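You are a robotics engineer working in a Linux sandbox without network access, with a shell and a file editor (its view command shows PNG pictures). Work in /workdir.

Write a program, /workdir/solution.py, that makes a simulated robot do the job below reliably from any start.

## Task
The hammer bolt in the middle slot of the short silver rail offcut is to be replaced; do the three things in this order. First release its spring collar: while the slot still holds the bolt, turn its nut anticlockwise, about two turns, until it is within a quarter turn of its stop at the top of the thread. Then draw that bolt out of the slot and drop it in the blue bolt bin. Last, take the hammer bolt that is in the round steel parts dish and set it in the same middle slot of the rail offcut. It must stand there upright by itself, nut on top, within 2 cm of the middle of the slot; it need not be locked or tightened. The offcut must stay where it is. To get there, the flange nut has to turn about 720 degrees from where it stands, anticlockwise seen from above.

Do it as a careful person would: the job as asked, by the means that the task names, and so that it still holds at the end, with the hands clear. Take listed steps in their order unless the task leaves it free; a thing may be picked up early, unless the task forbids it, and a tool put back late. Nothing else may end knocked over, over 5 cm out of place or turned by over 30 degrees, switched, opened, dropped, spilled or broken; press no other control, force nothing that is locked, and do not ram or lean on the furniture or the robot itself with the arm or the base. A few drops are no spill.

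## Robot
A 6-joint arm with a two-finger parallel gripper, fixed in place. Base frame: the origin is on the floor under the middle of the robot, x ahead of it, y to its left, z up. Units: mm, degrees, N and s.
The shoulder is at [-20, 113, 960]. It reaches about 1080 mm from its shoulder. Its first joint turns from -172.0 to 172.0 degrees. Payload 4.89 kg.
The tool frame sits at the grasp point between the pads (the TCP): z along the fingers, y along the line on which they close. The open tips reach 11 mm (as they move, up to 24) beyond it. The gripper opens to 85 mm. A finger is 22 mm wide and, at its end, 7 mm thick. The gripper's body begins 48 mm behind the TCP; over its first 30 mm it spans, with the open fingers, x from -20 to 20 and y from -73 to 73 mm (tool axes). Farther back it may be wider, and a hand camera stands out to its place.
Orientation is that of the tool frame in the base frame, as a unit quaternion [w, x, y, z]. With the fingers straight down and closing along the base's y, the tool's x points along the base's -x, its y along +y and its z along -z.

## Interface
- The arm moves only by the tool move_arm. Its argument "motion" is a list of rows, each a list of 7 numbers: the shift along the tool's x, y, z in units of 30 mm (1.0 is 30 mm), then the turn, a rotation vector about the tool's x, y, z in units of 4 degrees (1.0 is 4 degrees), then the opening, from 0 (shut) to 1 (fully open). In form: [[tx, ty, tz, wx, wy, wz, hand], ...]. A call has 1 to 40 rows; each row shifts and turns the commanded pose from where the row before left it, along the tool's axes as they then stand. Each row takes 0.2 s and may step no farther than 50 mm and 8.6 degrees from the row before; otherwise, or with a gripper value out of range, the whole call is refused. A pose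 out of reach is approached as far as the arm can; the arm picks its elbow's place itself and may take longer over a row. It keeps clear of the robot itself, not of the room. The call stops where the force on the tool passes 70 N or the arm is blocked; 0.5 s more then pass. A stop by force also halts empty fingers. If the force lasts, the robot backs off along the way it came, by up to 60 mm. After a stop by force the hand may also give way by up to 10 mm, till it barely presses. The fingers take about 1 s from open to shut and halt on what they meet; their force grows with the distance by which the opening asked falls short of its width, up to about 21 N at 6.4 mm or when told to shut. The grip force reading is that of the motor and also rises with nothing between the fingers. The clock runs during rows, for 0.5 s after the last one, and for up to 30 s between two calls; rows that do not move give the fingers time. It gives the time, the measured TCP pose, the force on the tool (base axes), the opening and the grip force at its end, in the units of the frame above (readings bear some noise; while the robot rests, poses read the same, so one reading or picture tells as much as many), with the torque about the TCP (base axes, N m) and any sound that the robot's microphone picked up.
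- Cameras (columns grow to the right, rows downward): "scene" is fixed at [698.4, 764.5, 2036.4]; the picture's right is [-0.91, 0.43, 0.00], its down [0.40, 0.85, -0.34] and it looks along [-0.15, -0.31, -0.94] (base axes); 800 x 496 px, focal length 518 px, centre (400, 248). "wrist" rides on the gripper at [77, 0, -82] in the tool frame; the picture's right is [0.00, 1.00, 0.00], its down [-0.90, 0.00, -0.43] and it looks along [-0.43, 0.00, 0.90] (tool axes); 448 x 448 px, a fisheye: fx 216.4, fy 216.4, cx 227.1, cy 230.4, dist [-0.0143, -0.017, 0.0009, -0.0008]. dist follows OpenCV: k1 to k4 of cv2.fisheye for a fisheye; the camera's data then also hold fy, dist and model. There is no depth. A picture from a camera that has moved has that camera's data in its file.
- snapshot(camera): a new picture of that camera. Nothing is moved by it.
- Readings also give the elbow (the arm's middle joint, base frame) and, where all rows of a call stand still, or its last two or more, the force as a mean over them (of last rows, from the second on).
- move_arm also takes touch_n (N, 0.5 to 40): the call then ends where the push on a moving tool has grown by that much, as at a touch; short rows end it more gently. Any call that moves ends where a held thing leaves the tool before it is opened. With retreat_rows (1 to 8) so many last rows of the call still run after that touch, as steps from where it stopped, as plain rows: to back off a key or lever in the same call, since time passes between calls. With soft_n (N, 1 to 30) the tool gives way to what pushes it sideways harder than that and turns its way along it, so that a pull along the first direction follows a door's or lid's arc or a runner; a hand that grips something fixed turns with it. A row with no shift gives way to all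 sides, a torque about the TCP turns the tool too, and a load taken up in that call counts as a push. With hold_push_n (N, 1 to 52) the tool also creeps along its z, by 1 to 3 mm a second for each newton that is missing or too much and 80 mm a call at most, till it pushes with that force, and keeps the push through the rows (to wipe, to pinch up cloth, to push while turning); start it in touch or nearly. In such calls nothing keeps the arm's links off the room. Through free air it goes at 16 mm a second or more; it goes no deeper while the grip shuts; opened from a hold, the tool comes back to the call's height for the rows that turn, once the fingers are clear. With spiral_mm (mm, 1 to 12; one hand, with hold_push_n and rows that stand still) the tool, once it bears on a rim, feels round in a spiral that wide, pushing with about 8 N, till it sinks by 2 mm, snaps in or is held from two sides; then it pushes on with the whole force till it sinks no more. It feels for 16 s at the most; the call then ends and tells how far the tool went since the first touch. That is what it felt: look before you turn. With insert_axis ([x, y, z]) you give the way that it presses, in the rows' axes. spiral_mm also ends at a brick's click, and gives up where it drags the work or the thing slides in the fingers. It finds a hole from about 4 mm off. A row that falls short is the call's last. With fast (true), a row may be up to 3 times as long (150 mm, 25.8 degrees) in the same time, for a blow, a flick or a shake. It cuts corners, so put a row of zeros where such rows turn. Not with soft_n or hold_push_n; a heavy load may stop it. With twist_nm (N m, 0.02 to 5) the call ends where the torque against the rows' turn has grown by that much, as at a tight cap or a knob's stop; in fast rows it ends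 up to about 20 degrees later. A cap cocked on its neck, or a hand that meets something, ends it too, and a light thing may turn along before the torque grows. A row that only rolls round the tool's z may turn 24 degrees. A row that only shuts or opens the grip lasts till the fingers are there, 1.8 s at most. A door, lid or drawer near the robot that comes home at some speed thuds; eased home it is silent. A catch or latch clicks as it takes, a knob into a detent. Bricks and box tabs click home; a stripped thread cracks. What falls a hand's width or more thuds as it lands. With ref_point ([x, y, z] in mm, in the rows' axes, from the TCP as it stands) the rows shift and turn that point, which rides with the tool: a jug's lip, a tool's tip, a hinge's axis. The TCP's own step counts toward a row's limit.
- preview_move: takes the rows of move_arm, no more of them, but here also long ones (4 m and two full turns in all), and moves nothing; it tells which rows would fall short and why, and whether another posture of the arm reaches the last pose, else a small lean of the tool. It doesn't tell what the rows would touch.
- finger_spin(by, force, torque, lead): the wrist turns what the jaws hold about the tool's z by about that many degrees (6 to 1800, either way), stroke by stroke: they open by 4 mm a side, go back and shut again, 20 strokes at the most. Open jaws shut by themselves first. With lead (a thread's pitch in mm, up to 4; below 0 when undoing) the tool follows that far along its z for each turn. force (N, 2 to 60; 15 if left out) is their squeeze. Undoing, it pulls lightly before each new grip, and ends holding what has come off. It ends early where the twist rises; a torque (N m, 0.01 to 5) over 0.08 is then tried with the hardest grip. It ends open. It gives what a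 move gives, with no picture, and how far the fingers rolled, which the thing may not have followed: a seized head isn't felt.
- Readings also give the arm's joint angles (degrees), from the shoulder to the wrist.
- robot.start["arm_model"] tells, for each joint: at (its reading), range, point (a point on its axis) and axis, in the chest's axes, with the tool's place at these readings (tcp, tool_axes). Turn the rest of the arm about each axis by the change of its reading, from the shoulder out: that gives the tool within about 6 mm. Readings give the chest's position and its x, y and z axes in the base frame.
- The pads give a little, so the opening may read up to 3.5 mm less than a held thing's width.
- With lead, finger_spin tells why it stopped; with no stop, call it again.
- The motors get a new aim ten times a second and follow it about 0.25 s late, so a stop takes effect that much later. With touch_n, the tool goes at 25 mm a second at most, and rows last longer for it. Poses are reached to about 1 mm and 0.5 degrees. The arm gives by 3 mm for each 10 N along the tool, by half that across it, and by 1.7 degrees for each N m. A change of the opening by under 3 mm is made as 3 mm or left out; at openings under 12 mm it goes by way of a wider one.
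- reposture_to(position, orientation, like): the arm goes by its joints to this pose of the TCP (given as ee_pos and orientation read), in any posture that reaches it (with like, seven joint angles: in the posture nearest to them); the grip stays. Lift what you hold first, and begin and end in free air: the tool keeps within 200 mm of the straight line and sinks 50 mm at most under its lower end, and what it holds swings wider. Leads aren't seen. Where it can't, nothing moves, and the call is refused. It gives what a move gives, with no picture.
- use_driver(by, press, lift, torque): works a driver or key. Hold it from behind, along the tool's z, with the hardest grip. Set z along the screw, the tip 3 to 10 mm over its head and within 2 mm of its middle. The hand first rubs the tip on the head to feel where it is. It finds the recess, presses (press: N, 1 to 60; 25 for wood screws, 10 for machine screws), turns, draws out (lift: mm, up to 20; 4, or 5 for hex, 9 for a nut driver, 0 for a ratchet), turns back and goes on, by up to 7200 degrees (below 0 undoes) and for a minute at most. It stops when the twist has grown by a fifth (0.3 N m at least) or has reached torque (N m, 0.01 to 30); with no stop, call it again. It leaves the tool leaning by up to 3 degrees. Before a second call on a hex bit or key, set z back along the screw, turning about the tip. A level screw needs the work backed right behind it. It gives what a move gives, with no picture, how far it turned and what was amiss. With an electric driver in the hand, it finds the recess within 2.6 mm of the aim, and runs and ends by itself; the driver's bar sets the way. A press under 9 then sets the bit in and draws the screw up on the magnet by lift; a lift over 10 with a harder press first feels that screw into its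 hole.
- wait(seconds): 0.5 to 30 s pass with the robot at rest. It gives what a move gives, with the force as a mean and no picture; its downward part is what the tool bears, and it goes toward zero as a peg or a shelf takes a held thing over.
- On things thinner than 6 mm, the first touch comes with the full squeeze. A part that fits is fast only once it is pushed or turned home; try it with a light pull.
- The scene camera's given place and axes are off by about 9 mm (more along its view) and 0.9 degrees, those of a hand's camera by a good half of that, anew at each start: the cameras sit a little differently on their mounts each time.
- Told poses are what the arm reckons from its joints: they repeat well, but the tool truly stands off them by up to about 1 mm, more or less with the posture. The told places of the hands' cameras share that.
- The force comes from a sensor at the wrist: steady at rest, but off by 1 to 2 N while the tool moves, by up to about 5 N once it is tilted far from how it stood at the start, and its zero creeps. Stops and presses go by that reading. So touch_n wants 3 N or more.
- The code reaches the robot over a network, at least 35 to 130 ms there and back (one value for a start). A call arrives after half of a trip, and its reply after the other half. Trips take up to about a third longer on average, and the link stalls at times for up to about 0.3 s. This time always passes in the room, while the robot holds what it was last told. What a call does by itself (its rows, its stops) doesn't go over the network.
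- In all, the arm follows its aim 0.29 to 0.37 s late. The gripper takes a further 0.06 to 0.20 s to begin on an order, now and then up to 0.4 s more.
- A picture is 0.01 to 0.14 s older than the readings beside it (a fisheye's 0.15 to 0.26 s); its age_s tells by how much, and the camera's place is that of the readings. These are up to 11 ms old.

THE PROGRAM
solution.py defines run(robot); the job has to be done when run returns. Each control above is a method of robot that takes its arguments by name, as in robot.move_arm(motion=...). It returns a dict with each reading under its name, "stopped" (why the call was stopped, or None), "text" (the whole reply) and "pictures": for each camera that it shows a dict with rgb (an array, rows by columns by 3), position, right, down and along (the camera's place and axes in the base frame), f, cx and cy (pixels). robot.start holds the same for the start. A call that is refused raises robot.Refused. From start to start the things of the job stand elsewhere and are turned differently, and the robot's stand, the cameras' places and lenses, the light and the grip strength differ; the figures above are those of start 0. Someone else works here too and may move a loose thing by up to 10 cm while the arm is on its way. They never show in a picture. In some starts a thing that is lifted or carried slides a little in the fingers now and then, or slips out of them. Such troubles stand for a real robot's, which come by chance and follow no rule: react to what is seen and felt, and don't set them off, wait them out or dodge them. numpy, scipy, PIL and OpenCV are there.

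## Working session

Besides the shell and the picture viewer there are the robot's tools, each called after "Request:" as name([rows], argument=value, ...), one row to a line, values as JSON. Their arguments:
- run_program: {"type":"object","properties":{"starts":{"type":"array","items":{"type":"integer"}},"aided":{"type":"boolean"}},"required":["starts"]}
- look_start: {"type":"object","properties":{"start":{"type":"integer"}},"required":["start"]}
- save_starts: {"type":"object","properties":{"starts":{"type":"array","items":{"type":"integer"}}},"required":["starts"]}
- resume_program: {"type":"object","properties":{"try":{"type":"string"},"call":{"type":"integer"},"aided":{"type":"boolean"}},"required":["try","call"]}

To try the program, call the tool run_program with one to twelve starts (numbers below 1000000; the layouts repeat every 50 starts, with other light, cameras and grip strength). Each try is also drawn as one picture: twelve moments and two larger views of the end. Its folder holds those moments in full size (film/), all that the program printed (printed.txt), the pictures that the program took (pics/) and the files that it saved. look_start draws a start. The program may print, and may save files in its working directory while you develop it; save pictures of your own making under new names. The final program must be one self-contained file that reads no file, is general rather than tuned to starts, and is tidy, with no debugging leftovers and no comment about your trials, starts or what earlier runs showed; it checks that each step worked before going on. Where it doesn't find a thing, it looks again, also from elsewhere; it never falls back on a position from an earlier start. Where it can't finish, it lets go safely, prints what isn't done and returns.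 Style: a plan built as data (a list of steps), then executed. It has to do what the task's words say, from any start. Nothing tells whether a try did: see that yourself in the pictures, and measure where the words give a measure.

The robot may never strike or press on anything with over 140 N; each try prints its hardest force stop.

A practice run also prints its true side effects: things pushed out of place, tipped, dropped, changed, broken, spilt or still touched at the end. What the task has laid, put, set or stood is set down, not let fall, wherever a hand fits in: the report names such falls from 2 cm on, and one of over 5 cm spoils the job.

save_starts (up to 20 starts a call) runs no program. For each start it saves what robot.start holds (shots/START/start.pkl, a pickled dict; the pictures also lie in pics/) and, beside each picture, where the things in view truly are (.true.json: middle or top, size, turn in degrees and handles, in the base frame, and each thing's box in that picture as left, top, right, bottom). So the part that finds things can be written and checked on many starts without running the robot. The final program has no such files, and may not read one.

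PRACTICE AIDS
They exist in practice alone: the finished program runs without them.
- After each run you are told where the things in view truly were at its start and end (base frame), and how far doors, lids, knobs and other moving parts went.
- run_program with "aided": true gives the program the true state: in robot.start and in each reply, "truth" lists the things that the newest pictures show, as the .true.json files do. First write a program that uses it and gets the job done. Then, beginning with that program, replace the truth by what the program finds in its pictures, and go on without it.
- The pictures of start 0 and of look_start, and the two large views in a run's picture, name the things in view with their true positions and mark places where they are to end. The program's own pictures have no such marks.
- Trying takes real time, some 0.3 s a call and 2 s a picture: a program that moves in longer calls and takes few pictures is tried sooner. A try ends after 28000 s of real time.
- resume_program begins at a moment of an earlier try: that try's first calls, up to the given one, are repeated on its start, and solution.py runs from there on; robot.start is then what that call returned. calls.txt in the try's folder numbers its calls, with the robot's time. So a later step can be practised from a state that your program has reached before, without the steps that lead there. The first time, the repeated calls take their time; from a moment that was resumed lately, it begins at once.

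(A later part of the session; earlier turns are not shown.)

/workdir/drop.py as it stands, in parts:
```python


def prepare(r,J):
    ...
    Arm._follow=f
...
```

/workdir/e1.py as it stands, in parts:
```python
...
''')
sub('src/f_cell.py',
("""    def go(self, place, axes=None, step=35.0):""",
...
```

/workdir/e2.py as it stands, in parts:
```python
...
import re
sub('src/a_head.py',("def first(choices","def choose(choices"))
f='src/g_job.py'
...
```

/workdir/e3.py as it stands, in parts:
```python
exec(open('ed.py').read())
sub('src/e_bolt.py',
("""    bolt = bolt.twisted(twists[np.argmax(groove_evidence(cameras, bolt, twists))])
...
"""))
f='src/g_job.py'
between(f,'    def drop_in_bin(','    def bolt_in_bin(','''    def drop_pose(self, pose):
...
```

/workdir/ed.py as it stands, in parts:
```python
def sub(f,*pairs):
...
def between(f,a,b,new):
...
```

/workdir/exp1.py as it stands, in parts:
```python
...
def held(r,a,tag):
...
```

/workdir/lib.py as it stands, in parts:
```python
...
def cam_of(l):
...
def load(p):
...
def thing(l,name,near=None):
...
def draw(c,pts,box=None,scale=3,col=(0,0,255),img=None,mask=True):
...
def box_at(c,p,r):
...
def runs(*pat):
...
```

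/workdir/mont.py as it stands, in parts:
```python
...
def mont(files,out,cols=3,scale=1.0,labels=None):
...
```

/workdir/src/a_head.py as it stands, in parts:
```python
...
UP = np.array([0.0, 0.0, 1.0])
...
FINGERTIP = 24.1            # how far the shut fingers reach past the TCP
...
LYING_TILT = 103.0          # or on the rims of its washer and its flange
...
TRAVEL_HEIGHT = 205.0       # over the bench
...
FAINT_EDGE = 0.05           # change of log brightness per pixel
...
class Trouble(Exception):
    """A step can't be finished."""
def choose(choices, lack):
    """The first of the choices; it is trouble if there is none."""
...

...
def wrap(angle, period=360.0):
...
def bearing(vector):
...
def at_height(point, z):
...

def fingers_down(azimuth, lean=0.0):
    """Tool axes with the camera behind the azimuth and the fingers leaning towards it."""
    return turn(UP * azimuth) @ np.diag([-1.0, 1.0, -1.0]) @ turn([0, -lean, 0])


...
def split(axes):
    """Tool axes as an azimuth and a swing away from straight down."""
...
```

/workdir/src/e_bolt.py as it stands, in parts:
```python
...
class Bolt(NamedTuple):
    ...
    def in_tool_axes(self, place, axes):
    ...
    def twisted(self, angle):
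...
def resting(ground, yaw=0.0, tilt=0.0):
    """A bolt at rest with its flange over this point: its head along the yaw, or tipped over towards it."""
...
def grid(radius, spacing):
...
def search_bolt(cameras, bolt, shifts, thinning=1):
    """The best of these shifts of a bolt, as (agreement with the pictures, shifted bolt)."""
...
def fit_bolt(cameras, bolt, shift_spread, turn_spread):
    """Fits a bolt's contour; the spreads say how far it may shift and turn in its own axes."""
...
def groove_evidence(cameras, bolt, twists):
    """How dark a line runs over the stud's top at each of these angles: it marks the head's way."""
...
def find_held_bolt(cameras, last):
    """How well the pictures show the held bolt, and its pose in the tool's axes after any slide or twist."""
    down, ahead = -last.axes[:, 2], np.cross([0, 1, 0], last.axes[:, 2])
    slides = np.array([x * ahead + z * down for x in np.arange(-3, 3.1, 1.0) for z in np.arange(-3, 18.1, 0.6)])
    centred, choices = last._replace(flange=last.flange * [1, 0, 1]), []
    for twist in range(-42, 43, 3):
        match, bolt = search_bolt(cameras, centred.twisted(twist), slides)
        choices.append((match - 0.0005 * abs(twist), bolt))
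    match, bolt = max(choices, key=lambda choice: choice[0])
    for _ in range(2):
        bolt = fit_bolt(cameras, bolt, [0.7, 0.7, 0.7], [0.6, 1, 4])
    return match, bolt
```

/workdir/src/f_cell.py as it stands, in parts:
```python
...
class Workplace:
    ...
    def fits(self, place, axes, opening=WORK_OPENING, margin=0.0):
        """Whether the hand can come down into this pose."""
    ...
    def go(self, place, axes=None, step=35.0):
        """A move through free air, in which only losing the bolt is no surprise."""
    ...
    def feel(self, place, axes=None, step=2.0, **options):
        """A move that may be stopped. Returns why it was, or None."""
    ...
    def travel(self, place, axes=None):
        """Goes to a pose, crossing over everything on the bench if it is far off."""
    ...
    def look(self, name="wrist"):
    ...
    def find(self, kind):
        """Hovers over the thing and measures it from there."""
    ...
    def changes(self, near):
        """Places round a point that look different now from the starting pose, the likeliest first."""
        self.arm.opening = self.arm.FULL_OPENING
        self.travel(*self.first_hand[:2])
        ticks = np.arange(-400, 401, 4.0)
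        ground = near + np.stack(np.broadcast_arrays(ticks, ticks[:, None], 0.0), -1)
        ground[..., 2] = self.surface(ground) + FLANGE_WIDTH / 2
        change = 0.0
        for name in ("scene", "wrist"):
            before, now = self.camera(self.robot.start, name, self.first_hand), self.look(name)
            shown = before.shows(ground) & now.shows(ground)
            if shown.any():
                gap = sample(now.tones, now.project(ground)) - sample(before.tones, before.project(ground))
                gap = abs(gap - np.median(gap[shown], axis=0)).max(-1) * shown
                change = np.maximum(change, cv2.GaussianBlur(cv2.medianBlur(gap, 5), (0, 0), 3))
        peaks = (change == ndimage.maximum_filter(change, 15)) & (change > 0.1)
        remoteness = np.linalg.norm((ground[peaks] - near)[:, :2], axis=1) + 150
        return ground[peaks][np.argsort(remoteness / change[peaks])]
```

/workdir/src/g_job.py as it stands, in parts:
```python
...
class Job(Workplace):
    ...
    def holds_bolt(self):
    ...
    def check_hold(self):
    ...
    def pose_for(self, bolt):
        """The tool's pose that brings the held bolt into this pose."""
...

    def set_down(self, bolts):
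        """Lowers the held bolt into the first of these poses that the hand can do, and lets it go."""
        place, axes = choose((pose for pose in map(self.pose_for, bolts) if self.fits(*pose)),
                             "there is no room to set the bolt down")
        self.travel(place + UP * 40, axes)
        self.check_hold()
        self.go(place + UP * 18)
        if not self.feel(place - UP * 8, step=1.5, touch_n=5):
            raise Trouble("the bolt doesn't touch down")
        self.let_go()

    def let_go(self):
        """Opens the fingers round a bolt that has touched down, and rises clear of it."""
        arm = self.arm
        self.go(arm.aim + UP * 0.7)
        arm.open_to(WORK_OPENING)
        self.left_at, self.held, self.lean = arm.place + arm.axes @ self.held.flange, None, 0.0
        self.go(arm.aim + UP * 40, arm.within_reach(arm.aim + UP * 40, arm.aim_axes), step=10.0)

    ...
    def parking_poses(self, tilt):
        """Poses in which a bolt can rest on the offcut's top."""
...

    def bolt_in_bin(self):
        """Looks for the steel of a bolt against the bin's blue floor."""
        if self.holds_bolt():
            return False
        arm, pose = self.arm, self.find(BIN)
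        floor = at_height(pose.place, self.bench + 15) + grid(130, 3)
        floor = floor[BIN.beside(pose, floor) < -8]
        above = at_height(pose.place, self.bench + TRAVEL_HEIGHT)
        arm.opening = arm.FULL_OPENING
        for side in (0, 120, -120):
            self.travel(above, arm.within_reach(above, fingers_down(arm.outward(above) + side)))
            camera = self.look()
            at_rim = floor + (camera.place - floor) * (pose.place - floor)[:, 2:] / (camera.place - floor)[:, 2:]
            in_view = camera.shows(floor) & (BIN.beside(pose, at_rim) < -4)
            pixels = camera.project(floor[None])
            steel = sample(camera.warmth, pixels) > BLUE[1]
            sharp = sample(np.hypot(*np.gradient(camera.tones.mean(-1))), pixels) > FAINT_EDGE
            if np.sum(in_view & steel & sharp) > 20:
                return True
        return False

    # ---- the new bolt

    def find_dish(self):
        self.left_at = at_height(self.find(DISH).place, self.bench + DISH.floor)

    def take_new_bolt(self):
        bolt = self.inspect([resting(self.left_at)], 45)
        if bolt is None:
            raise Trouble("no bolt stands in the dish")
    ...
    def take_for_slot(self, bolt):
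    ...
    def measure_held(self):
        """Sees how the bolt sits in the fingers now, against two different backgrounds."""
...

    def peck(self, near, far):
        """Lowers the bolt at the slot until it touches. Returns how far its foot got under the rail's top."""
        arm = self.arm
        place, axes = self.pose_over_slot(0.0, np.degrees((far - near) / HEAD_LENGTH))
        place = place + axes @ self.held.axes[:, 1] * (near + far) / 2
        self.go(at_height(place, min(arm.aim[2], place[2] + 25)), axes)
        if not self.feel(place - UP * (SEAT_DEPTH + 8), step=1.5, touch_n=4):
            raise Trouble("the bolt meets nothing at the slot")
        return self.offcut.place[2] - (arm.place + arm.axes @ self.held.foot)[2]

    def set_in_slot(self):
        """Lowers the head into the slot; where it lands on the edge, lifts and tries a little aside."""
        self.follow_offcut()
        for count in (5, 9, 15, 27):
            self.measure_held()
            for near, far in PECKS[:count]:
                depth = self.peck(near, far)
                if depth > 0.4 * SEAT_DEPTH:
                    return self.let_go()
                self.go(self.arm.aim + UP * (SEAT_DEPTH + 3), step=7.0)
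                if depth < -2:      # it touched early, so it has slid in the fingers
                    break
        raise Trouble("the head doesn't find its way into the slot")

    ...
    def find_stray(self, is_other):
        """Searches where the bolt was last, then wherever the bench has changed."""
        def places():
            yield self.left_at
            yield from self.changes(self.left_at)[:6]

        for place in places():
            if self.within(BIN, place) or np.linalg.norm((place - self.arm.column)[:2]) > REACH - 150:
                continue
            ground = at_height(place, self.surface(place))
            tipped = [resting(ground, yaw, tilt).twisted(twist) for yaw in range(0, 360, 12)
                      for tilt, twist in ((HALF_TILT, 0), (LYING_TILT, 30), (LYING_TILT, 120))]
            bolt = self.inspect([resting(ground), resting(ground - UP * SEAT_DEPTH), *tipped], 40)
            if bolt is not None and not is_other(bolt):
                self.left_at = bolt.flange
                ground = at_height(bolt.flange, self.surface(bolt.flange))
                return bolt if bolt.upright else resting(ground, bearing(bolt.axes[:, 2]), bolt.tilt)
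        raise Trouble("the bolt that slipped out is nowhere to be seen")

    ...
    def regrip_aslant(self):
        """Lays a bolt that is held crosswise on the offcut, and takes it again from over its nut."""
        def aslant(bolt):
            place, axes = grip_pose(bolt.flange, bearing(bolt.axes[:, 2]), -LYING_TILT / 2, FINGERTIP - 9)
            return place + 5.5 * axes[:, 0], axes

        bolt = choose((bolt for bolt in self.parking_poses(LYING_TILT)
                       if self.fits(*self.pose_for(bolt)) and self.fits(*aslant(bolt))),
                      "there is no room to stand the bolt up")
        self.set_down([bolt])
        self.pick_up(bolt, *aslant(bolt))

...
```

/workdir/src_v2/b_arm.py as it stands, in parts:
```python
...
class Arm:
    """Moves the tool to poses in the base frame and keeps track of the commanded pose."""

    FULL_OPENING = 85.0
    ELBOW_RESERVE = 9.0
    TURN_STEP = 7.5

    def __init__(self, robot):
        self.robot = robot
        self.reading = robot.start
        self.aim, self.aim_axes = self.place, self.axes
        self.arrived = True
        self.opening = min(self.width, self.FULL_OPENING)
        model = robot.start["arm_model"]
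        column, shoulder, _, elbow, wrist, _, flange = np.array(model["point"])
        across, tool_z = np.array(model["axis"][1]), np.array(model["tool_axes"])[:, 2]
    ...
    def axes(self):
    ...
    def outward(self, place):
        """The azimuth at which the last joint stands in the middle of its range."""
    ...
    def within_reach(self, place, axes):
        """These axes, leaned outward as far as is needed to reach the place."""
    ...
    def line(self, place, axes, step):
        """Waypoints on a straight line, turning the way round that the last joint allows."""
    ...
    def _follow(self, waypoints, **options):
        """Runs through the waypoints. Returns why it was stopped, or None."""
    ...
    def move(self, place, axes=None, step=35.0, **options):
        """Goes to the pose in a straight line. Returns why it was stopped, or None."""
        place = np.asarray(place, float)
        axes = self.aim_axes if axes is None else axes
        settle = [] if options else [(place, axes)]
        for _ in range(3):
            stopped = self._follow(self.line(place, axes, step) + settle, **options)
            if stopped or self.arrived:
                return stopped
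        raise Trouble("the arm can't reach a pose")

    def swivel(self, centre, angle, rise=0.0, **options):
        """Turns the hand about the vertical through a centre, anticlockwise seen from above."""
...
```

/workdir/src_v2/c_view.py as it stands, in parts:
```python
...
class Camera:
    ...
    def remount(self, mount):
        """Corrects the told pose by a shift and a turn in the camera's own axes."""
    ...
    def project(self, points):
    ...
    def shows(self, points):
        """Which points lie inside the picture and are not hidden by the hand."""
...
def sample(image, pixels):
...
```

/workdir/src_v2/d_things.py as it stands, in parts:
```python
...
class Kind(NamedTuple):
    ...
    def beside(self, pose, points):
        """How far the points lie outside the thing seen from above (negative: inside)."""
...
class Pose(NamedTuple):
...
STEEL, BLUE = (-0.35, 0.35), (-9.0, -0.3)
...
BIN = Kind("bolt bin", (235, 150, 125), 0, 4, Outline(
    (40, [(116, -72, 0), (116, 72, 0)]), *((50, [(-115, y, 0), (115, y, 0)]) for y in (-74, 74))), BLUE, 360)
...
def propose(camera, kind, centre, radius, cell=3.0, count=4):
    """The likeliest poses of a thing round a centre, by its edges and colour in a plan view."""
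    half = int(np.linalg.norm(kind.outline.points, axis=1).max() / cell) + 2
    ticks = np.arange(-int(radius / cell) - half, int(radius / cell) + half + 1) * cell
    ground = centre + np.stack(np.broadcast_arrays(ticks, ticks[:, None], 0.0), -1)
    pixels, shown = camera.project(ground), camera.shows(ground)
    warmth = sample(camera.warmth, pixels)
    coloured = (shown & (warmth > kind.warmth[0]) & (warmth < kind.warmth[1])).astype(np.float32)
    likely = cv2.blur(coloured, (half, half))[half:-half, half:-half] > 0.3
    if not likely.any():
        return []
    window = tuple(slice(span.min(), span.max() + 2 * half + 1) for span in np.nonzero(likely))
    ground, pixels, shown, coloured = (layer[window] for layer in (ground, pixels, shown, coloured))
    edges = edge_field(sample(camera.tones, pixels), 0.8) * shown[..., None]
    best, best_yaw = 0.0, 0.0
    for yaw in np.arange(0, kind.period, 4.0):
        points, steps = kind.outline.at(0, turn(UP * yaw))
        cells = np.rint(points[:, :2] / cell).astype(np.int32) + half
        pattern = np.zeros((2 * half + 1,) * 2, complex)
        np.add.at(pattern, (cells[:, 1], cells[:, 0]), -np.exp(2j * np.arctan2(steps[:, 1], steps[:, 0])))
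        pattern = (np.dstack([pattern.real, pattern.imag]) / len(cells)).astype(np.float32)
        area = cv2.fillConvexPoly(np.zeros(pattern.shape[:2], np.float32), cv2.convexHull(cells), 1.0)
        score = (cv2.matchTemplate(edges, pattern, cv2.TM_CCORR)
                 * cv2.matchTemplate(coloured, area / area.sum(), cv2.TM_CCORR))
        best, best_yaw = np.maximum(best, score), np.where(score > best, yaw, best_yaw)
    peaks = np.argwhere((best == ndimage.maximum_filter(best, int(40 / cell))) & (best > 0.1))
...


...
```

```bash
cd /workdir; grep -E "^# (DROPPED|inspect|changes)" runs/022_start28/trace.txt | cut -c1-150 | sed -n 5,16p; echo; awk '/> measure_held/{c++} c==1' runs/022_start29/trace.txt | cut -c1-200 | head -16; cat > t39.py <<'E'
exec(open('lib.py').read())
for n,L,m in runs('021_start*','022_start*'):
    out=[]
    for i,l in enumerate(L):
        if l['tag']!='bolt_in_bin': continue
        camera=cam_of(l).remount(m['mount']);t=thing(l,'bolt bin')
        pose=Pose(*m['seen']['bolt bin'])
        floor = at_height(pose.place, m['bench'] + 15) + grid(130, 3)
        floor = floor[BIN.beside(pose, floor) < -8]
        at_rim = floor + (camera.place - floor) * (pose.place - floor)[:, 2:] / (camera.place - floor)[:, 2:]
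        in_view = camera.shows(floor) & (BIN.beside(pose, at_rim) < -4)
        pixels = camera.project(floor[None])
        steel = sample(camera.warmth, pixels) > BLUE[1]
        sharp = sample(np.hypot(*np.gradient(camera.tones.mean(-1))), pixels) > FAINT_EDGE
        hit=(in_view & steel & sharp)[0]
        inside=any(b['name']=='hammer bolt' and BIN.beside(pose,np.array(b['centre']))<0 for b in l['truth'])
        out.append(f"{hit.sum()}{'+' if inside else '-'}")
        if '29' in n: cv2.imwrite('v/a.png',draw(camera,floor[hit],scale=2,img=draw(camera,floor[in_view][::7],scale=2,col=(0,255,0))));print(t,pose)
    print(n,*out)
E
timeout 250 python t39.py
```

```text
# inspect [203. 658. 973.] None
# inspect [416. 441. 898.] None
# changes [ 416.  441. 1053.] [[420.0, 433.0, 876.0], [492.0, 469.0, 862.0], [200.0, 645.0, 962.0], [228.0, 737.0, 862.0]]
# inspect [420. 433. 898.] None
# inspect [492. 469. 884.] None
# inspect [200. 645. 984.] None
# inspect [228. 737. 884.] None
# inspect [203. 658. 973.] None
# inspect [416. 441. 898.] None
# changes [ 416.  441. 1053.] [[420.0, 433.0, 876.0], [496.0, 461.0, 862.0], [200.0, 645.0, 962.0], [228.0, 737.0, 862.0]]
# inspect [420. 433. 898.] None
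# inspect [496. 461. 884.] None

# > measure_held
105 8 [55.2, -81.0, 49.4, 12.4, -0.0, 35.5] 0 > t 257.2 [776.8, 1.4, 1045.2] az -42.8 tilt 20.2 F [-0.5, 0.4, -0.3] Mz -0.01 w 25.2 32.2 j6 34.3  
106 snap 21 wrist measure_held
107 3 [-0.0, 62.0, 0.0, 0.0, 0.0, -0.0] 0 > t 258.6 [819.7, 47.1, 1044.8] az -42.7 tilt 20.1 F [-0.5, 0.3, 0.0] Mz -0.01 w 25.2 32.4 j6 38.4  
108 snap 22 wrist measure_held
# held [-1.2  0.2 10. ] twist 1.6 lean 20
109 3 [9.7, 28.1, 24.1, 1.1, 0.6, 1.3] 0 > t 261.6 [837.7, 67.0, 1032.0] az -44.5 tilt 20.2 F [-3.5, -3.3, 21.5] Mz -0.02 w 25.2 31.7 j6 42.0  
110 2 [4.7, 1.2, 12.1, 0.0, 0.0, 0.0] 0 > t 262.7 [837.6, 67.4, 1031.3] az -44.6 tilt 20.7 F [-7.0, -5.8, 42.1] Mz -0.01 w 25.2 31.5 j6 42.1  
111 2 [4.4, 0.7, 11.4, 0.9, 1.3, -0.6] 0 > t 263.8 [837.7, 67.5, 1031.0] az -44.8 tilt 20.2 F [-9.4, -7.6, 63.2] Mz -0.01 w 25.6 31.6 j6 42.3  
112 2 [-8.3, 0.1, -22.5, 0.0, 0.0, 0.0] 0 > t 264.9 [839.3, 68.7, 1031.7] az -44.2 tilt 19.0 F [-2.2, -3.8, 22.9] Mz 0.0 w 25.6 32.1 j6 42.0  
113 2 [-7.3, -2.3, -22.1, -1.0, -1.2, 0.8] 0 > t 266.0 [838.4, 68.2, 1041.5] az -44.8 tilt 19.2 F [-0.3, 0.3, -0.7] Mz -0.01 w 25.2 31.9 j6 42.4  
114 2 [-4.4, -1.1, -12.7, -0.7, -1.0, 0.1] 0 > t 267.1 [838.2, 67.7, 1055.0] az -44.5 tilt 20.4 F [-0.1, 0.3, -0.4] Mz -0.01 w 25.2 31.7 j6 42.0  
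# > new_bolt_seated
# > retrieve_new_bolt
# > set_in_slot
# > follow_offcut
021_start0 0- 0- 0- 0- 0- 3- 0- 0- 0- 0- 0- 2-
021_start2 0- 1- 0- 73+
021_start3 0- 9- 7- 115+
022_start27 0- 3- 0- 101+
022_start28 0- 0- 2- 89+
{'name': 'bolt bin', 'centre': [559.0, -570.0, 912.0], 'size': [150.0, 235.0, 125.0], 'yaw': 178.0, 'tilt': 0, 'foot_top_z': [850.0, 975.0], 'handles': [[563.0, -456.0, 915.0]]} Pose(place=array([ 559.74760351, -578.10705742,  973.84996426]), yaw=np.float64(88.37526979705441))
{'name': 'bolt bin', 'centre': [559.0, -570.0, 912.0], 'size': [150.0, 235.0, 125.0], 'yaw': 178.0, 'tilt': 0, 'foot_top_z': [850.0, 975.0], 'handles': [[563.0, -456.0, 915.0]]} Pose(place=array([ 559.74760351, -578.10705742,  973.84996426]), yaw=np.float64(88.37526979705441))
022_start29 0- 21-
022_start30 0- 0- 0- 49+
```

View /workdir/v/a.png

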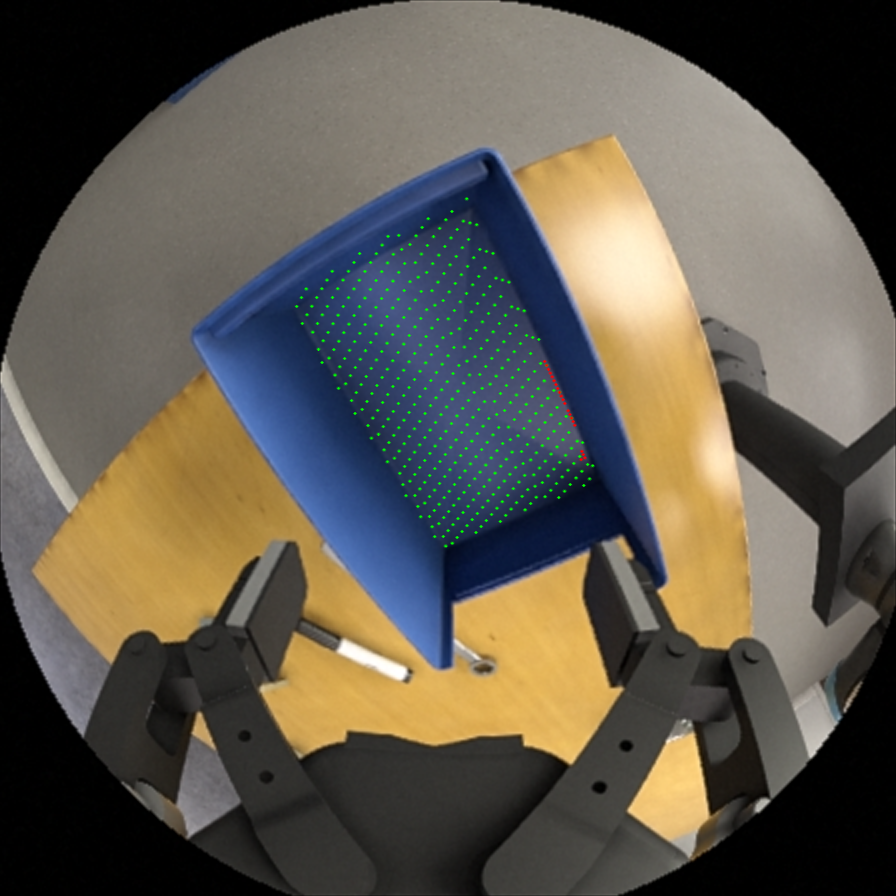

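```bash
cd /workdir; cat > t40.py <<'E'
exec(open('lib.py').read())
L=load('runs/022_start29');print([(t['centre'],t['tilt']) for t in L[22]['truth'] if t['name']=='hammer bolt'])
P=[];N=[]
for n,L,m in runs('021_start*','022_start*','020*','018*'):
    for i,l in enumerate(L):
        if l['tag']!='bolt_in_bin': continue
        camera=cam_of(l).remount(m['mount'])
        pose=Pose(*m['seen']['bolt bin'])
        x,y=np.meshgrid(np.arange(-110,111,2.0),np.arange(-66,67,2.0))
        floor = at_height(pose.place, m['bench'] + 15) + np.stack([x,y,0*x],-1)@pose.axes.T
        at_rim = floor + (camera.place - floor) * (pose.place - floor)[..., 2:] / (camera.place - floor)[..., 2:]
        in_view = camera.shows(floor) & (BIN.beside(pose, at_rim) < -4)
        pixels = camera.project(floor)
        steel = sample(camera.warmth, pixels) > BLUE[1]
        sharp = sample(np.hypot(*np.gradient(camera.tones.mean(-1))), pixels) > FAINT_EDGE
        hit=(in_view & steel & sharp)
        inside=any(b['name']=='hammer bolt' and BIN.beside(pose,np.array(b['centre']))<0 for b in l['truth'])
        (P if inside else N).append((round(float(cv2.blur(hit.astype(np.float32),(12,12)).max()),2),n))
print('pos',sorted(P));print('neg',sorted(N)[::-1][:8],len(N))
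E
timeout 350 python t40.py | sed "s/_start/s/g; s/'//g"
```

```text
[([842.0, 65.0, 976.0], 0), ([823.0, 44.0, 1027.0], 1)]
pos [(0.0, 020s13), (0.0, 020s13), (0.0, 020s13), (0.23, 020s13), (0.24, 020s13), (0.28, 020s13), (0.67, 020s13), (0.67, 020s13), (0.67, 020s13), (0.67, 020s18), (0.69, 020s23), (0.69, 021s2), (0.69, 022s30), (0.76, 022s28), (0.77, 020s22), (0.79, 018s3), (0.79, 020s26), (0.8, 018s2), (0.83, 021s3), (0.84, 020s11), (0.86, 020s19), (0.92, 020s15), (0.92, 020s21), (0.94, 020s9), (0.94, 022s27), (0.97, 020s16), (0.99, 020s20)]
neg [(0.21, 022s29), (0.16, 021s3), (0.11, 022s27), (0.11, 021s3), (0.11, 018s3), (0.06, 021s0), (0.06, 021s0), (0.01, 022s28)] 50
```

```bash
cd /workdir; cat > e4.py <<'E'
exec(open('ed.py').read())
f='src/g_job.py'
between(f,'    def bolt_in_bin(','    # ---- the new bolt','''    def bolt_in_bin(self):
        """Looks for a patch of steel, the size of a bolt, against the bin's blue floor."""
        if self.holds_bolt():
            return False
        arm, pose = self.arm, self.find(BIN)
        floor = plan_view(at_height(pose.place, self.bench + 15), 140, 2.0)
        above = at_height(pose.place, self.bench + TRAVEL_HEIGHT)
        arm.opening = arm.FULL_OPENING
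        for side in (0, 120, -120):
            self.travel(above, arm.within_reach(above, fingers_down(arm.outward(above) + side)))
            camera = self.look()
            rays = camera.place - floor
            at_rim = floor + rays * (pose.place - floor)[..., 2:] / rays[..., 2:]
            in_view = camera.shows(floor) & (BIN.beside(pose, floor) < -8) & (BIN.beside(pose, at_rim) < -4)
            pixels = camera.project(floor)
            steel = sample(camera.warmth, pixels) > BLUE[1]
            sharp = sample(np.hypot(*np.gradient(camera.tones.mean(-1))), pixels) > FAINT_EDGE
            if cv2.blur((in_view & steel & sharp).astype(np.float32), (12, 12)).max() > 0.4:
                return True
        return False

''')
sub(f,("*tipped], 40)","*tipped], 60)"))
sub('src/a_head.py',('''def fingers_down(''','''def plan_view(centre, radius, cell):
    """A level square of points round a centre, laid out like the pixels of a picture."""
    ticks = np.arange(-int(radius / cell), int(radius / cell) + 1) * cell
    return centre + np.stack(np.broadcast_arrays(ticks, ticks[:, None], 0.0), -1)


def fingers_down('''))
sub('src/d_things.py',("""    ticks = np.arange(-int(radius / cell) - half, int(radius / cell) + half + 1) * cell
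    ground = centre + np.stack(np.broadcast_arrays(ticks, ticks[:, None], 0.0), -1)
""","""    ground = plan_view(centre, radius + half * cell, cell)
"""))
sub('src/f_cell.py',("""        ticks = np.arange(-400, 401, 4.0)
        ground = near + np.stack(np.broadcast_arrays(ticks, ticks[:, None], 0.0), -1)
""","""        ground = plan_view(near, 400, 4.0)
"""))
sub('src/b_arm.py',("""        for _ in range(3):
            stopped = self._follow(self.line(place, axes, step) + settle, **options)
            if stopped or self.arrived:
                return stopped
""","""        for _ in range(3):
            stopped = self._follow(self.line(place, axes, step) + settle, **options)
            if stopped or self.arrived:
                return stopped
            if np.linalg.norm(self.reading["ft_force"]) > self.CONTACT_FORCE:
                return "it is held back"
"""),("    TURN_STEP = 7.5\n","    TURN_STEP = 7.5\n    CONTACT_FORCE = 10.0\n"))
E
python e4.py; sed -i 's/^SEED.*/SEED,DROP_OLD,DROP_NEW=1,2,2/' drop.py; ./build.sh dev.py drop.py
```

```text
(no output)
```

Request:
run_program(starts=[28,29,31,32], aided=true)

```text
start 28: the program ran to its end; ended at 372 s after 149 calls; force stops 0; side effects: none; picture: runs/023_start28/film.png
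truly, at the start (base frame, mm): flange nut middle [203.0, 658.0, 975.0], turned to 720.0 degrees (shut 0.0, open 3703.0); hammer bolt middle [203.0, 658.0, 965.0], turned 19.0 degrees; bolt bin middle [878.0, 429.0, 912.0], turned 109.0 degrees; hammer bolt middle [420.0, 440.0, 890.0], turned 0.0 degrees; rail offcut middle [203.0, 658.0, 900.0], turned 19.0 degrees
truly, at the end (base frame, mm): bolt bin middle [878.0, 429.0, 912.0], turned 109.0 degrees; hammer bolt middle [204.0, 659.0, 965.0], turned 18.0 degrees; rail offcut middle [203.0, 658.0, 900.0], turned 19.0 degrees; flange nut middle [204.0, 659.0, 979.0], turned to 0.3 degrees (shut 0.0, open 3703.0); sprung washer middle [204.0, 659.0, 953.0], slid to -0.0 (shut 0.0, open 18.0); steel parts dish middle [420.0, 440.0, 871.0], turned 0.0 degrees
truly, parts that move: flange nut turns from 0 (shut) to 3703 (open) degrees: 720 at the start, 0 to 720 on the way, 0.3 at the end; flange nut turns from 0 (shut) to 3703 (open) degrees: 720 at the start, 720 to 720 on the way, 720 at the end; sprung washer slides from 0 (shut) to 18 (open) mm: -0 at the start, -0 to -0 on the way, -0 at the end; flange nut turns from 0 (shut) to 3703 (open) degrees: 0 at the start, 0 to 0 on the way, -0 at the end; flange nut turns from 0 (shut) to 3703 (open) degrees: 615.4 at the start, 615.4 to 615.4 on the way, 615.4 at the end; flange nut turns from 0 (shut) to 3703 (open) degrees: 615.3 at the start, 615.3 to 615.3 on the way, 615.3 at the end; flange nut turns from 0 (shut) to 3703 (open) degrees: 615.1 at the start, 615.1 to 615.1 on the way, 615.1 at the end; flange nut turns from 0 (shut) to 3703 (open) degrees: 494.6 at the start, 375.6 to 494.6 on the way, 375.6 at the end
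Trouble: the bolt slipped out of the fingers.
Trouble: the bolt slipped out of the fingers.
The bolt is replaced.
turned 725 [z14 tw-1 L20] 11.0 calls 149 t 371.8

start 29: the program ran to its end; ended at 849 s after 366 calls; force stops 0; side effects: none; picture: runs/023_start29/film.png
truly, at the start (base frame, mm): flange nut middle [842.0, 65.0, 975.0], turned to 720.0 degrees (shut 0.0, open 3703.0); bolt bin middle [559.0, -570.0, 912.0], turned 178.0 degrees; rail offcut middle [842.0, 65.0, 900.0], turned 137.0 degrees; flange nut middle [490.0, -70.0, 904.0], turned to 0.0 degrees (shut 0.0, open 3703.0)
truly, at the end (base frame, mm): flange nut middle [505.0, -496.0, 866.0], turned to 0.0 degrees (shut 0.0, open 3703.0); hammer bolt middle [519.0, -493.0, 869.0], turned -72.0 degrees; bolt bin middle [559.0, -570.0, 912.0], turned 178.0 degrees; hammer bolt middle [842.0, 66.0, 965.0], turned 136.0 degrees; rail offcut middle [842.0, 65.0, 900.0], turned 137.0 degrees; flange nut middle [842.0, 66.0, 979.0], turned to 0.2 degrees (shut 0.0, open 3703.0); sprung washer middle [842.0, 66.0, 953.0], slid to -0.0 (shut 0.0, open 18.0); slotted rail middle [1100.0, 58.0, 900.0], turned -90.0 degrees
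truly, parts that move: flange nut turns from 0 (shut) to 3703 (open) degrees: 720 at the start, 720 to 720 on the way, 720 at the end; flange nut turns from 0 (shut) to 3703 (open) degrees: 0 at the start, 0 to 0 on the way, 0 at the end; sprung washer slides from 0 (shut) to 18 (open) mm: -0 at the start, -0 to 4.1 on the way, -0 at the end; flange nut turns from 0 (shut) to 3703 (open) degrees: 625.6 at the start, 625.6 to 625.6 on the way, 625.6 at the end; flange nut turns from 0 (shut) to 3703 (open) degrees: 505.6 at the start, 385 to 505.6 on the way, 385 at the end; flange nut turns from 0 (shut) to 3703 (open) degrees: 266.1 at the start, 146 to 266.1 on the way, 146 at the end; flange nut turns from 0 (shut) to 3703 (open) degrees: 26.3 at the start, -0 to 26.3 on the way, 0 at the end; flange nut turns from 0 (shut) to 3703 (open) degrees: 0 at the start, 0 to 0 on the way, 0 at the end
Trouble: the bolt slipped out of the fingers.
Trouble: the bolt slipped out of the fingers.
Trouble: the head doesn't find its way into the slot.
The bolt is replaced.
turned 725 [z18 tw9 L20] 0.8 0.9 1.0 0.9 1.0 [z19 tw53 L20] -0.1 -0.3 -0.4 -0.1 -3.7 [z26 tw89 L20] 2.5 2.4 2.2 2.5 2.5 2.4 2.5 2.5 2.5 2.5 2.4 2.4 2.6 2.5 2.4 [z32 tw-85 L20] 2.8 2.9 2.6 2.7 2.5 2.5 2.5 2.5 2.6 2.8 2.5 2.5 2.7 0.1 0.1 0.3 0.2 0.1 0.3 0.2 0.2 0.2 0.2 -2.7 [z35 tw-70 L20] 11.3 calls 366 t 849.1

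start 31: the program ran to its end; ended at 446 s after 187 calls; force stops 0; side effects: none; picture: runs/023_start31/film.png
truly, at the start (base frame, mm): flange nut middle [814.0, 134.0, 975.0], turned to 720.0 degrees (shut 0.0, open 3703.0); hammer bolt middle [814.0, 134.0, 965.0], turned 132.0 degrees; bolt bin middle [447.0, -185.0, 912.0], turned 34.0 degrees; hammer bolt middle [440.0, 180.0, 890.0], turned -90.0 degrees; rail offcut middle [814.0, 134.0, 900.0], turned 132.0 degrees
truly, at the end (base frame, mm): flange nut middle [359.0, -137.0, 866.0], turned to -0.0 degrees (shut 0.0, open 3703.0); hammer bolt middle [369.0, -129.0, 869.0], turned 178.0 degrees; bolt bin middle [445.0, -186.0, 912.0], turned 35.0 degrees; hammer bolt middle [814.0, 135.0, 965.0], turned 132.0 degrees; rail offcut middle [814.0, 134.0, 900.0], turned 132.0 degrees; flange nut middle [814.0, 135.0, 979.0], turned to 0.0 degrees (shut 0.0, open 3703.0); sprung washer middle [814.0, 135.0, 953.0], slid to -0.0 (shut 0.0, open 18.0); slotted rail middle [1050.0, 308.0, 900.0], turned -90.0 degrees; marker pen middle [730.0, -140.0, 859.0], turned -65.0 degrees; short bracket middle [870.0, -180.0, 856.0], turned -20.0 degrees; ring spanner middle [646.0, -153.0, 854.0], turned -78.0 degrees
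truly, parts that move: flange nut turns from 0 (shut) to 3703 (open) degrees: 720 at the start, -0 to 720 on the way, -0 at the end; flange nut turns from 0 (shut) to 3703 (open) degrees: 720 at the start, 720 to 720 on the way, 720 at the end; sprung washer slides from 0 (shut) to 18 (open) mm: -0 at the start, -0 to -0 on the way, -0 at the end; flange nut turns from 0 (shut) to 3703 (open) degrees: 0 at the start, 0 to 0 on the way, 0 at the end; flange nut turns from 0 (shut) to 3703 (open) degrees: 614.8 at the start, 614.7 to 614.8 on the way, 614.7 at the end; flange nut turns from 0 (shut) to 3703 (open) degrees: 494.7 at the start, 494.7 to 494.7 on the way, 494.7 at the end; flange nut turns from 0 (shut) to 3703 (open) degrees: 374.8 at the start, 374.5 to 374.8 on the way, 374.5 at the end; flange nut turns from 0 (shut) to 3703 (open) degrees: 255.2 at the start, 254.5 to 255.2 on the way, 254.5 at the end
Trouble: the bolt slipped out of the fingers.
Trouble: the bolt slipped out of the fingers.
The bolt is replaced.
turned 725 [z14 tw1 L20] 1.6 1.7 12.6 calls 187 t 445.5

start 32: the program ran to its end; ended at 577 s after 231 calls; force stops 0; side effects: none; picture: runs/023_start32/film.png
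truly, at the start (base frame, mm): flange nut middle [292.0, 728.0, 975.0], turned to 720.0 degrees (shut 0.0, open 3703.0); hammer bolt middle [292.0, 728.0, 965.0], turned 109.0 degrees; bolt bin middle [720.0, 417.0, 912.0], turned -169.0 degrees; hammer bolt middle [370.0, 440.0, 890.0], turned 0.0 degrees; rail offcut middle [292.0, 728.0, 900.0], turned 109.0 degrees; flange nut middle [370.0, 440.0, 904.0], turned to 0.0 degrees (shut 0.0, open 3703.0); sprung washer middle [292.0, 728.0, 953.0], slid to -0.0 (shut 0.0, open 18.0); sprung washer middle [370.0, 440.0, 878.0], slid to -0.0 (shut 0.0, open 18.0)
truly, at the end (base frame, mm): flange nut middle [668.0, 388.0, 866.0], turned to 0.6 degrees (shut 0.0, open 3703.0); hammer bolt middle [681.0, 392.0, 869.0], turned 116.0 degrees; bolt bin middle [719.0, 417.0, 912.0], turned -169.0 degrees; hammer bolt middle [293.0, 727.0, 965.0], turned -72.0 degrees; rail offcut middle [292.0, 728.0, 900.0], turned 109.0 degrees; flange nut middle [293.0, 727.0, 979.0], turned to 0.0 degrees (shut 0.0, open 3703.0); sprung washer middle [293.0, 727.0, 953.0], slid to -0.0 (shut 0.0, open 18.0); steel parts dish middle [370.0, 440.0, 871.0], turned 0.0 degrees; slotted rail middle [241.0, 1050.0, 900.0], turned 0.0 degrees
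truly, parts that move: flange nut turns from 0 (shut) to 3703 (open) degrees: 720 at the start, 720 to 720 on the way, 720 at the end; flange nut turns from 0 (shut) to 3703 (open) degrees: 0 at the start, 0 to 0 on the way, 0 at the end; sprung washer slides from 0 (shut) to 18 (open) mm: -0 at the start, -0 to -0 on the way, -0 at the end; flange nut turns from 0 (shut) to 3703 (open) degrees: 720 at the start, 720 to 720 on the way, 720 at the end; flange nut turns from 0 (shut) to 3703 (open) degrees: 649.4 at the start, 529.9 to 649.4 on the way, 529.9 at the end; flange nut turns from 0 (shut) to 3703 (open) degrees: 649.3 at the start, 649.3 to 649.3 on the way, 649.3 at the end; flange nut turns from 0 (shut) to 3703 (open) degrees: 410.3 at the start, 410.3 to 410.3 on the way, 410.3 at the end; flange nut turns from 0 (shut) to 3703 (open) degrees: 410.2 at the start, 410.2 to 410.2 on the way, 410.2 at the end
Trouble: the bolt slipped out of the fingers.
Trouble: the bolt slipped out of the fingers.
The bolt is replaced.
turned 725 [z11 tw-1 L20] -0.0 11.0 calls 231 t 577.4
```

```bash
cd /workdir; grep -E "^# (DROPPED|inspect|changes|held|> (pull|regrip|take$|set_down|take_for))" runs/023_start29/trace.txt | cut -c1-130; cat > t41.py <<'E'
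exec(open('lib.py').read())
L=load('runs/023_start29');m=L[-1];ims=[]
k=[i for i,l in enumerate(L) if l['tag']=='measure_held']
ins=[i for i,l in enumerate(L[:k[0]]) if l['tag']=='inspect'][-3:]
for i in ins:
    c=cam_of(L[i]).remount(m['mount']);t=thing(L[i],'hammer bolt',L[i]['state']['ee_pos']);ims.append(draw(c,None,box_at(c,t['centre'],55),2.8))
print('before',t)
for i in k:
    c=cam_of(L[i]).remount(m['mount']);p,a,w=c.hand;t=thing(L[i],'hammer bolt',p);nut=thing(L[i],'flange nut',p)
    print(i,'tw',round(wrap(t['yaw']-split(a)[0],180)),'tilt',t['tilt'],'centre',((t['centre']-p)@a).round(1),'w',w)
    if i in k[::2]: ims.append(draw(c,None,box_at(c,p+a[:,2]*28,55),2.8))
mont(ims,'v/a.png',cols=4)
E
timeout 200 python t41.py
```

```text
# > take
# DROPPED old [ 842.5   65.5 1055.4]
# inspect [842.  66. 985.] (array([826.1,  42.1, 985. ]), 0.0, -110)
# > take
# inspect [491. -70. 899.] (array([489.7, -69.8, 898.8]), 0.0, 90)
# > take_for_slot
# DROPPED new [ 489.6  -66.5 1024.3]
# inspect [841.  65. 974.] None
# inspect [490. -66. 899.] (array([445.3, -56.6, 877.7]), 103.0, -179)
# > pull_from_wall
# inspect [495. -66. 899.] (array([485.2, -68. , 877. ]), 103.0, -178)
# > take
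# > regrip_aslant
# > set_down
# > set_down
# inspect [769.  97. 985.] (array([770. ,  97.3, 984.2]), 0.0, 63)
# > take_for_slot
# held [ 1.2 -0.1 18. ] twist 8.8 lean 20
# held [ 0.  -0.3 19.4] twist 53.4 lean 20
# held [ 0.3  0.2 25.6] twist 89.2 lean 20
# held [ 2.6 -0.2 31.7] twist -85.0 lean 20
# held [ 5.8  0.2 35. ] twist -70.5 lean 20
# inspect [841.  65. 974.] (array([841.4,  66.1, 973.8]), 0.0, 139)
before {'name': 'hammer bolt', 'centre': [770.0, 97.0, 976.0], 'size': [34.0, 12.0, 52.0], 'yaw': 150.0, 'tilt': 0, 'foot_top_z': [950.0, 1002.0]}
41 tw 88 tilt 1 centre [ 4.9 -0.3 25.9] w 25.2
42 tw 88 tilt 1 centre [ 4.5 -0.7 25.9] w 25.2
43 tw 88 tilt 1 centre [ 4.5 -0.3 25.2] w 25.2
44 tw 88 tilt 0 centre [ 5.   0.3 27.8] w 25.2
45 tw 89 tilt 3 centre [ 5.8  0.5 31.2] w 25.6
46 tw 89 tilt 3 centre [ 5.5 -0.1 30.9] w 25.6
47 tw -89 tilt 1 centre [ 7.3 -0.6 36.5] w 19.9
48 tw -89 tilt 1 centre [ 6.4 -0.3 36.5] w 19.9
50 tw -73 tilt 2 centre [ 9.1  0.5 42.1] w 17.6
51 tw -72 tilt 2 centre [ 8.7 -0.2 42.8] w 17.6
```

View /workdir/v/a.png

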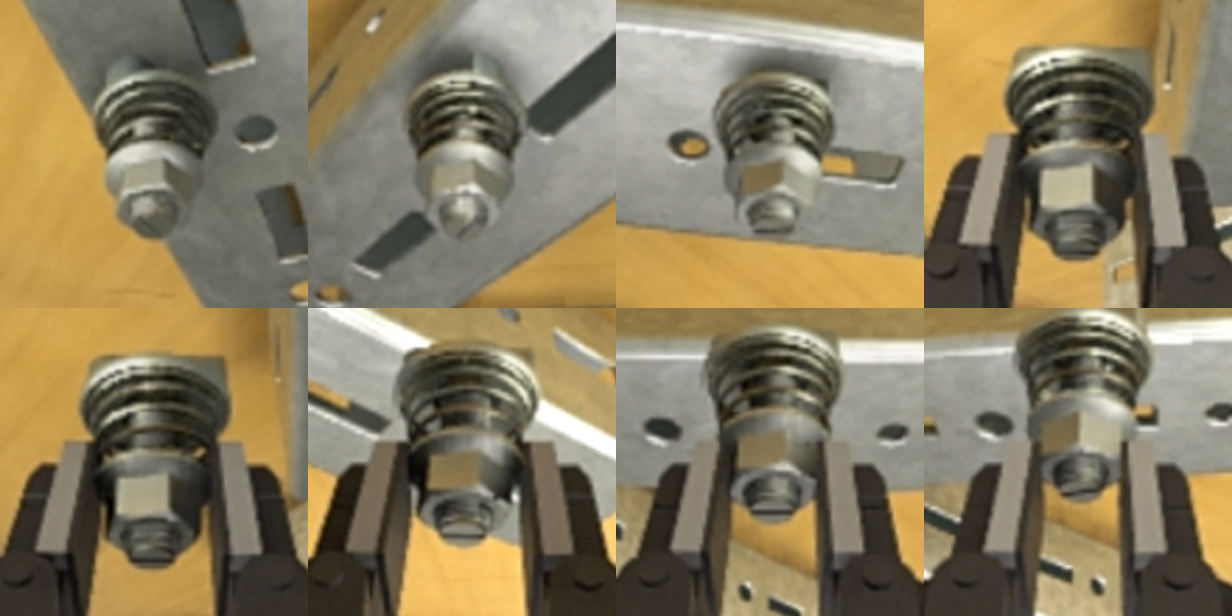

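```bash
cd /workdir; cat > t42.py <<'E'
exec(open('lib.py').read())
L=load('runs/023_start29');m=L[-1]
k=[i for i,l in enumerate(L) if l['tag']=='measure_held']
ins=[i for i,l in enumerate(L[:k[0]]) if l['tag']=='inspect'][-3:]
cams=[cam_of(L[i]).remount(m['mount']) for i in ins]
g=np.array([770,97,m['bench']+100.]);tw=np.arange(0,180,10)
print('first stage',[int(100*search_bolt(cams,resting(g,a),grid(3,1.0),2)[0]) for a in tw])
for a in (60,150):
    s,b=search_bolt(cams,resting(g,a),grid(3,1.0),2);b=fit_bolt(cams,b,[1.5]*3,[.3,.3,.01]);b=b.twisted(-bearing(b.axes[:,0]))
    print(a,b.flange.round(1),b.axes[:,2].round(3))
    print(' groove',(groove_evidence(cams,b,tw)*100).round().astype(int).tolist())
    print(' edges ',[int(100*search_bolt(cams,b.twisted(a),grid(0,1.))[0]) for a in tw])
print('in hand: true twist, best near, best far')
for n,L,m in runs('023*','020_start1*'):
    k=[i for i,l in enumerate(L) if l['tag']=='measure_held'][:2]
    cams=[cam_of(L[i]).remount(m['mount']) for i in k];p,a,w=cams[1].hand;t=thing(L[k[1]],'hammer bolt',p)
    last=resting(np.array(t['centre'])-UP*26,split(a)[0]).in_tool_axes(p,a);cams=[c.in_tool_axes() for c in cams]
    down, ahead = -last.axes[:, 2], np.cross([0, 1, 0], last.axes[:, 2])
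    slides = np.array([x * ahead + z * down for x in np.arange(-2, 2.1, 1.0) for z in np.arange(-3, 3.1, 0.6)])
    T=np.arange(-90,90,6);r=[search_bolt(cams,last._replace(flange=last.flange*[1,0,1]).twisted(x),slides) for x in T];s=np.array([x[0] for x in r]);near=abs(T)<=42
    gv=groove_evidence(cams,r[s.argmax()][1].twisted(-T[s.argmax()]),T)
    print(n,round(wrap(t['yaw']-split(a)[0],180)),'|',T[near][s[near].argmax()],s[near].max().round(2),'|',T[~near][s[~near].argmax()],s[~near].max().round(2),'| groove',T[gv.argmax()],gv.max().round(2))
E
timeout 500 python t42.py
```

```text
first stage [47, 49, 48, 48, 47, 47, 47, 47, 46, 46, 46, 45, 48, 45, 44, 47, 46, 46]
60 [770.   97.2 984.2] [-0.001 -0.     1.   ]
 groove [-20, -16, -18, -16, -14, -12, -9, -9, -12, -17, -24, -27, -35, -41, -44, -37, -29, -25]
 edges  [47, 47, 47, 47, 46, 46, 47, 47, 46, 46, 45, 45, 46, 45, 45, 47, 46, 46]
150 [769.9  97.3 984.4] [-0.    -0.001  1.   ]
 groove [-15, -16, -18, -18, -15, -11, -8, -7, -12, -19, -23, -22, -27, -32, -35, -31, -29, -21]
 edges  [47, 48, 47, 47, 47, 47, 47, 47, 47, 47, 45, 45, 47, 46, 45, 48, 47, 47]
in hand: true twist, best near, best far
023_start28 -2 | 0 0.49 | -90 0.39 | groove -36 0.01
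023_start29 88 | 36 0.36 | -90 0.46 | groove 30 -0.19
023_start31 -1 | 0 0.44 | -84 0.36 | groove -60 -0.04
023_start32 2 | 0 0.44 | -84 0.29 | groove 60 0.14
020_start11 0 | 0 0.49 | 72 0.31 | groove -30 -0.09
020_start13 -3 | -6 0.41 | 72 0.25 | groove -6 0.03
020_start15 0 | 6 0.41 | 60 0.3 | groove -48 0.1
020_start16 -1 | 0 0.46 | -78 0.3 | groove -36 0.06
020_start18 -2 | 0 0.49 | -84 0.35 | groove -36 -0.01
020_start19 0 | 0 0.44 | -84 0.34 | groove -36 0.13
```

```bash
cd /workdir; cat > e5.py <<'E'
exec(open('ed.py').read())
sub('src/e_bolt.py',("for twist in range(-42, 43, 3):","for twist in range(-90, 90, 3):"))
f='src/g_job.py'
between(f,'    def set_down(','    def let_go(','''    def set_down(self, bolts):
        """Lowers the held bolt into the first of these poses that the hand can do. Returns that pose."""
        bolt = choose((bolt for bolt in bolts if self.fits(*self.pose_for(bolt))),
                      "there is no room to set the bolt down")
        place, axes = self.pose_for(bolt)
        self.travel(place + UP * 40, axes)
        self.check_hold()
        self.go(place + UP * 18)
        if not self.feel(place - UP * 8, step=1.5, touch_n=5):
            raise Trouble("the bolt doesn't touch down")
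        self.let_go()
        return bolt

''')
sub(f,("""        for count in (5, 9, 15, 27):
            self.measure_held()
""","""        for count in (5, 9, 15, 27):
            self.measure_held()
            if self.sits_badly():
                self.take_for_slot(self.set_down(self.parking_poses(0.0)))
                self.measure_held()
"""),
("""    def peck(self""",'''    def sits_badly(self):
        """Whether the held bolt's flange is about to slide off the pads, or its head lies crosswise."""
        return self.held.flange[2] > FINGERTIP - 3 or abs(self.held.axes[1, 0]) > 0.8

    def peck(self'''),
("""        bolt = choose((bolt for bolt in self.parking_poses(LYING_TILT)
                       if self.fits(*self.pose_for(bolt)) and self.fits(*aslant(bolt))),
                      "there is no room to stand the bolt up")
        self.set_down([bolt])
""","""        bolt = self.set_down(bolt for bolt in self.parking_poses(LYING_TILT) if self.fits(*aslant(bolt)))
"""))
E
python e5.py; ./build.sh dev.py drop.py
```

```text
(no output)
```

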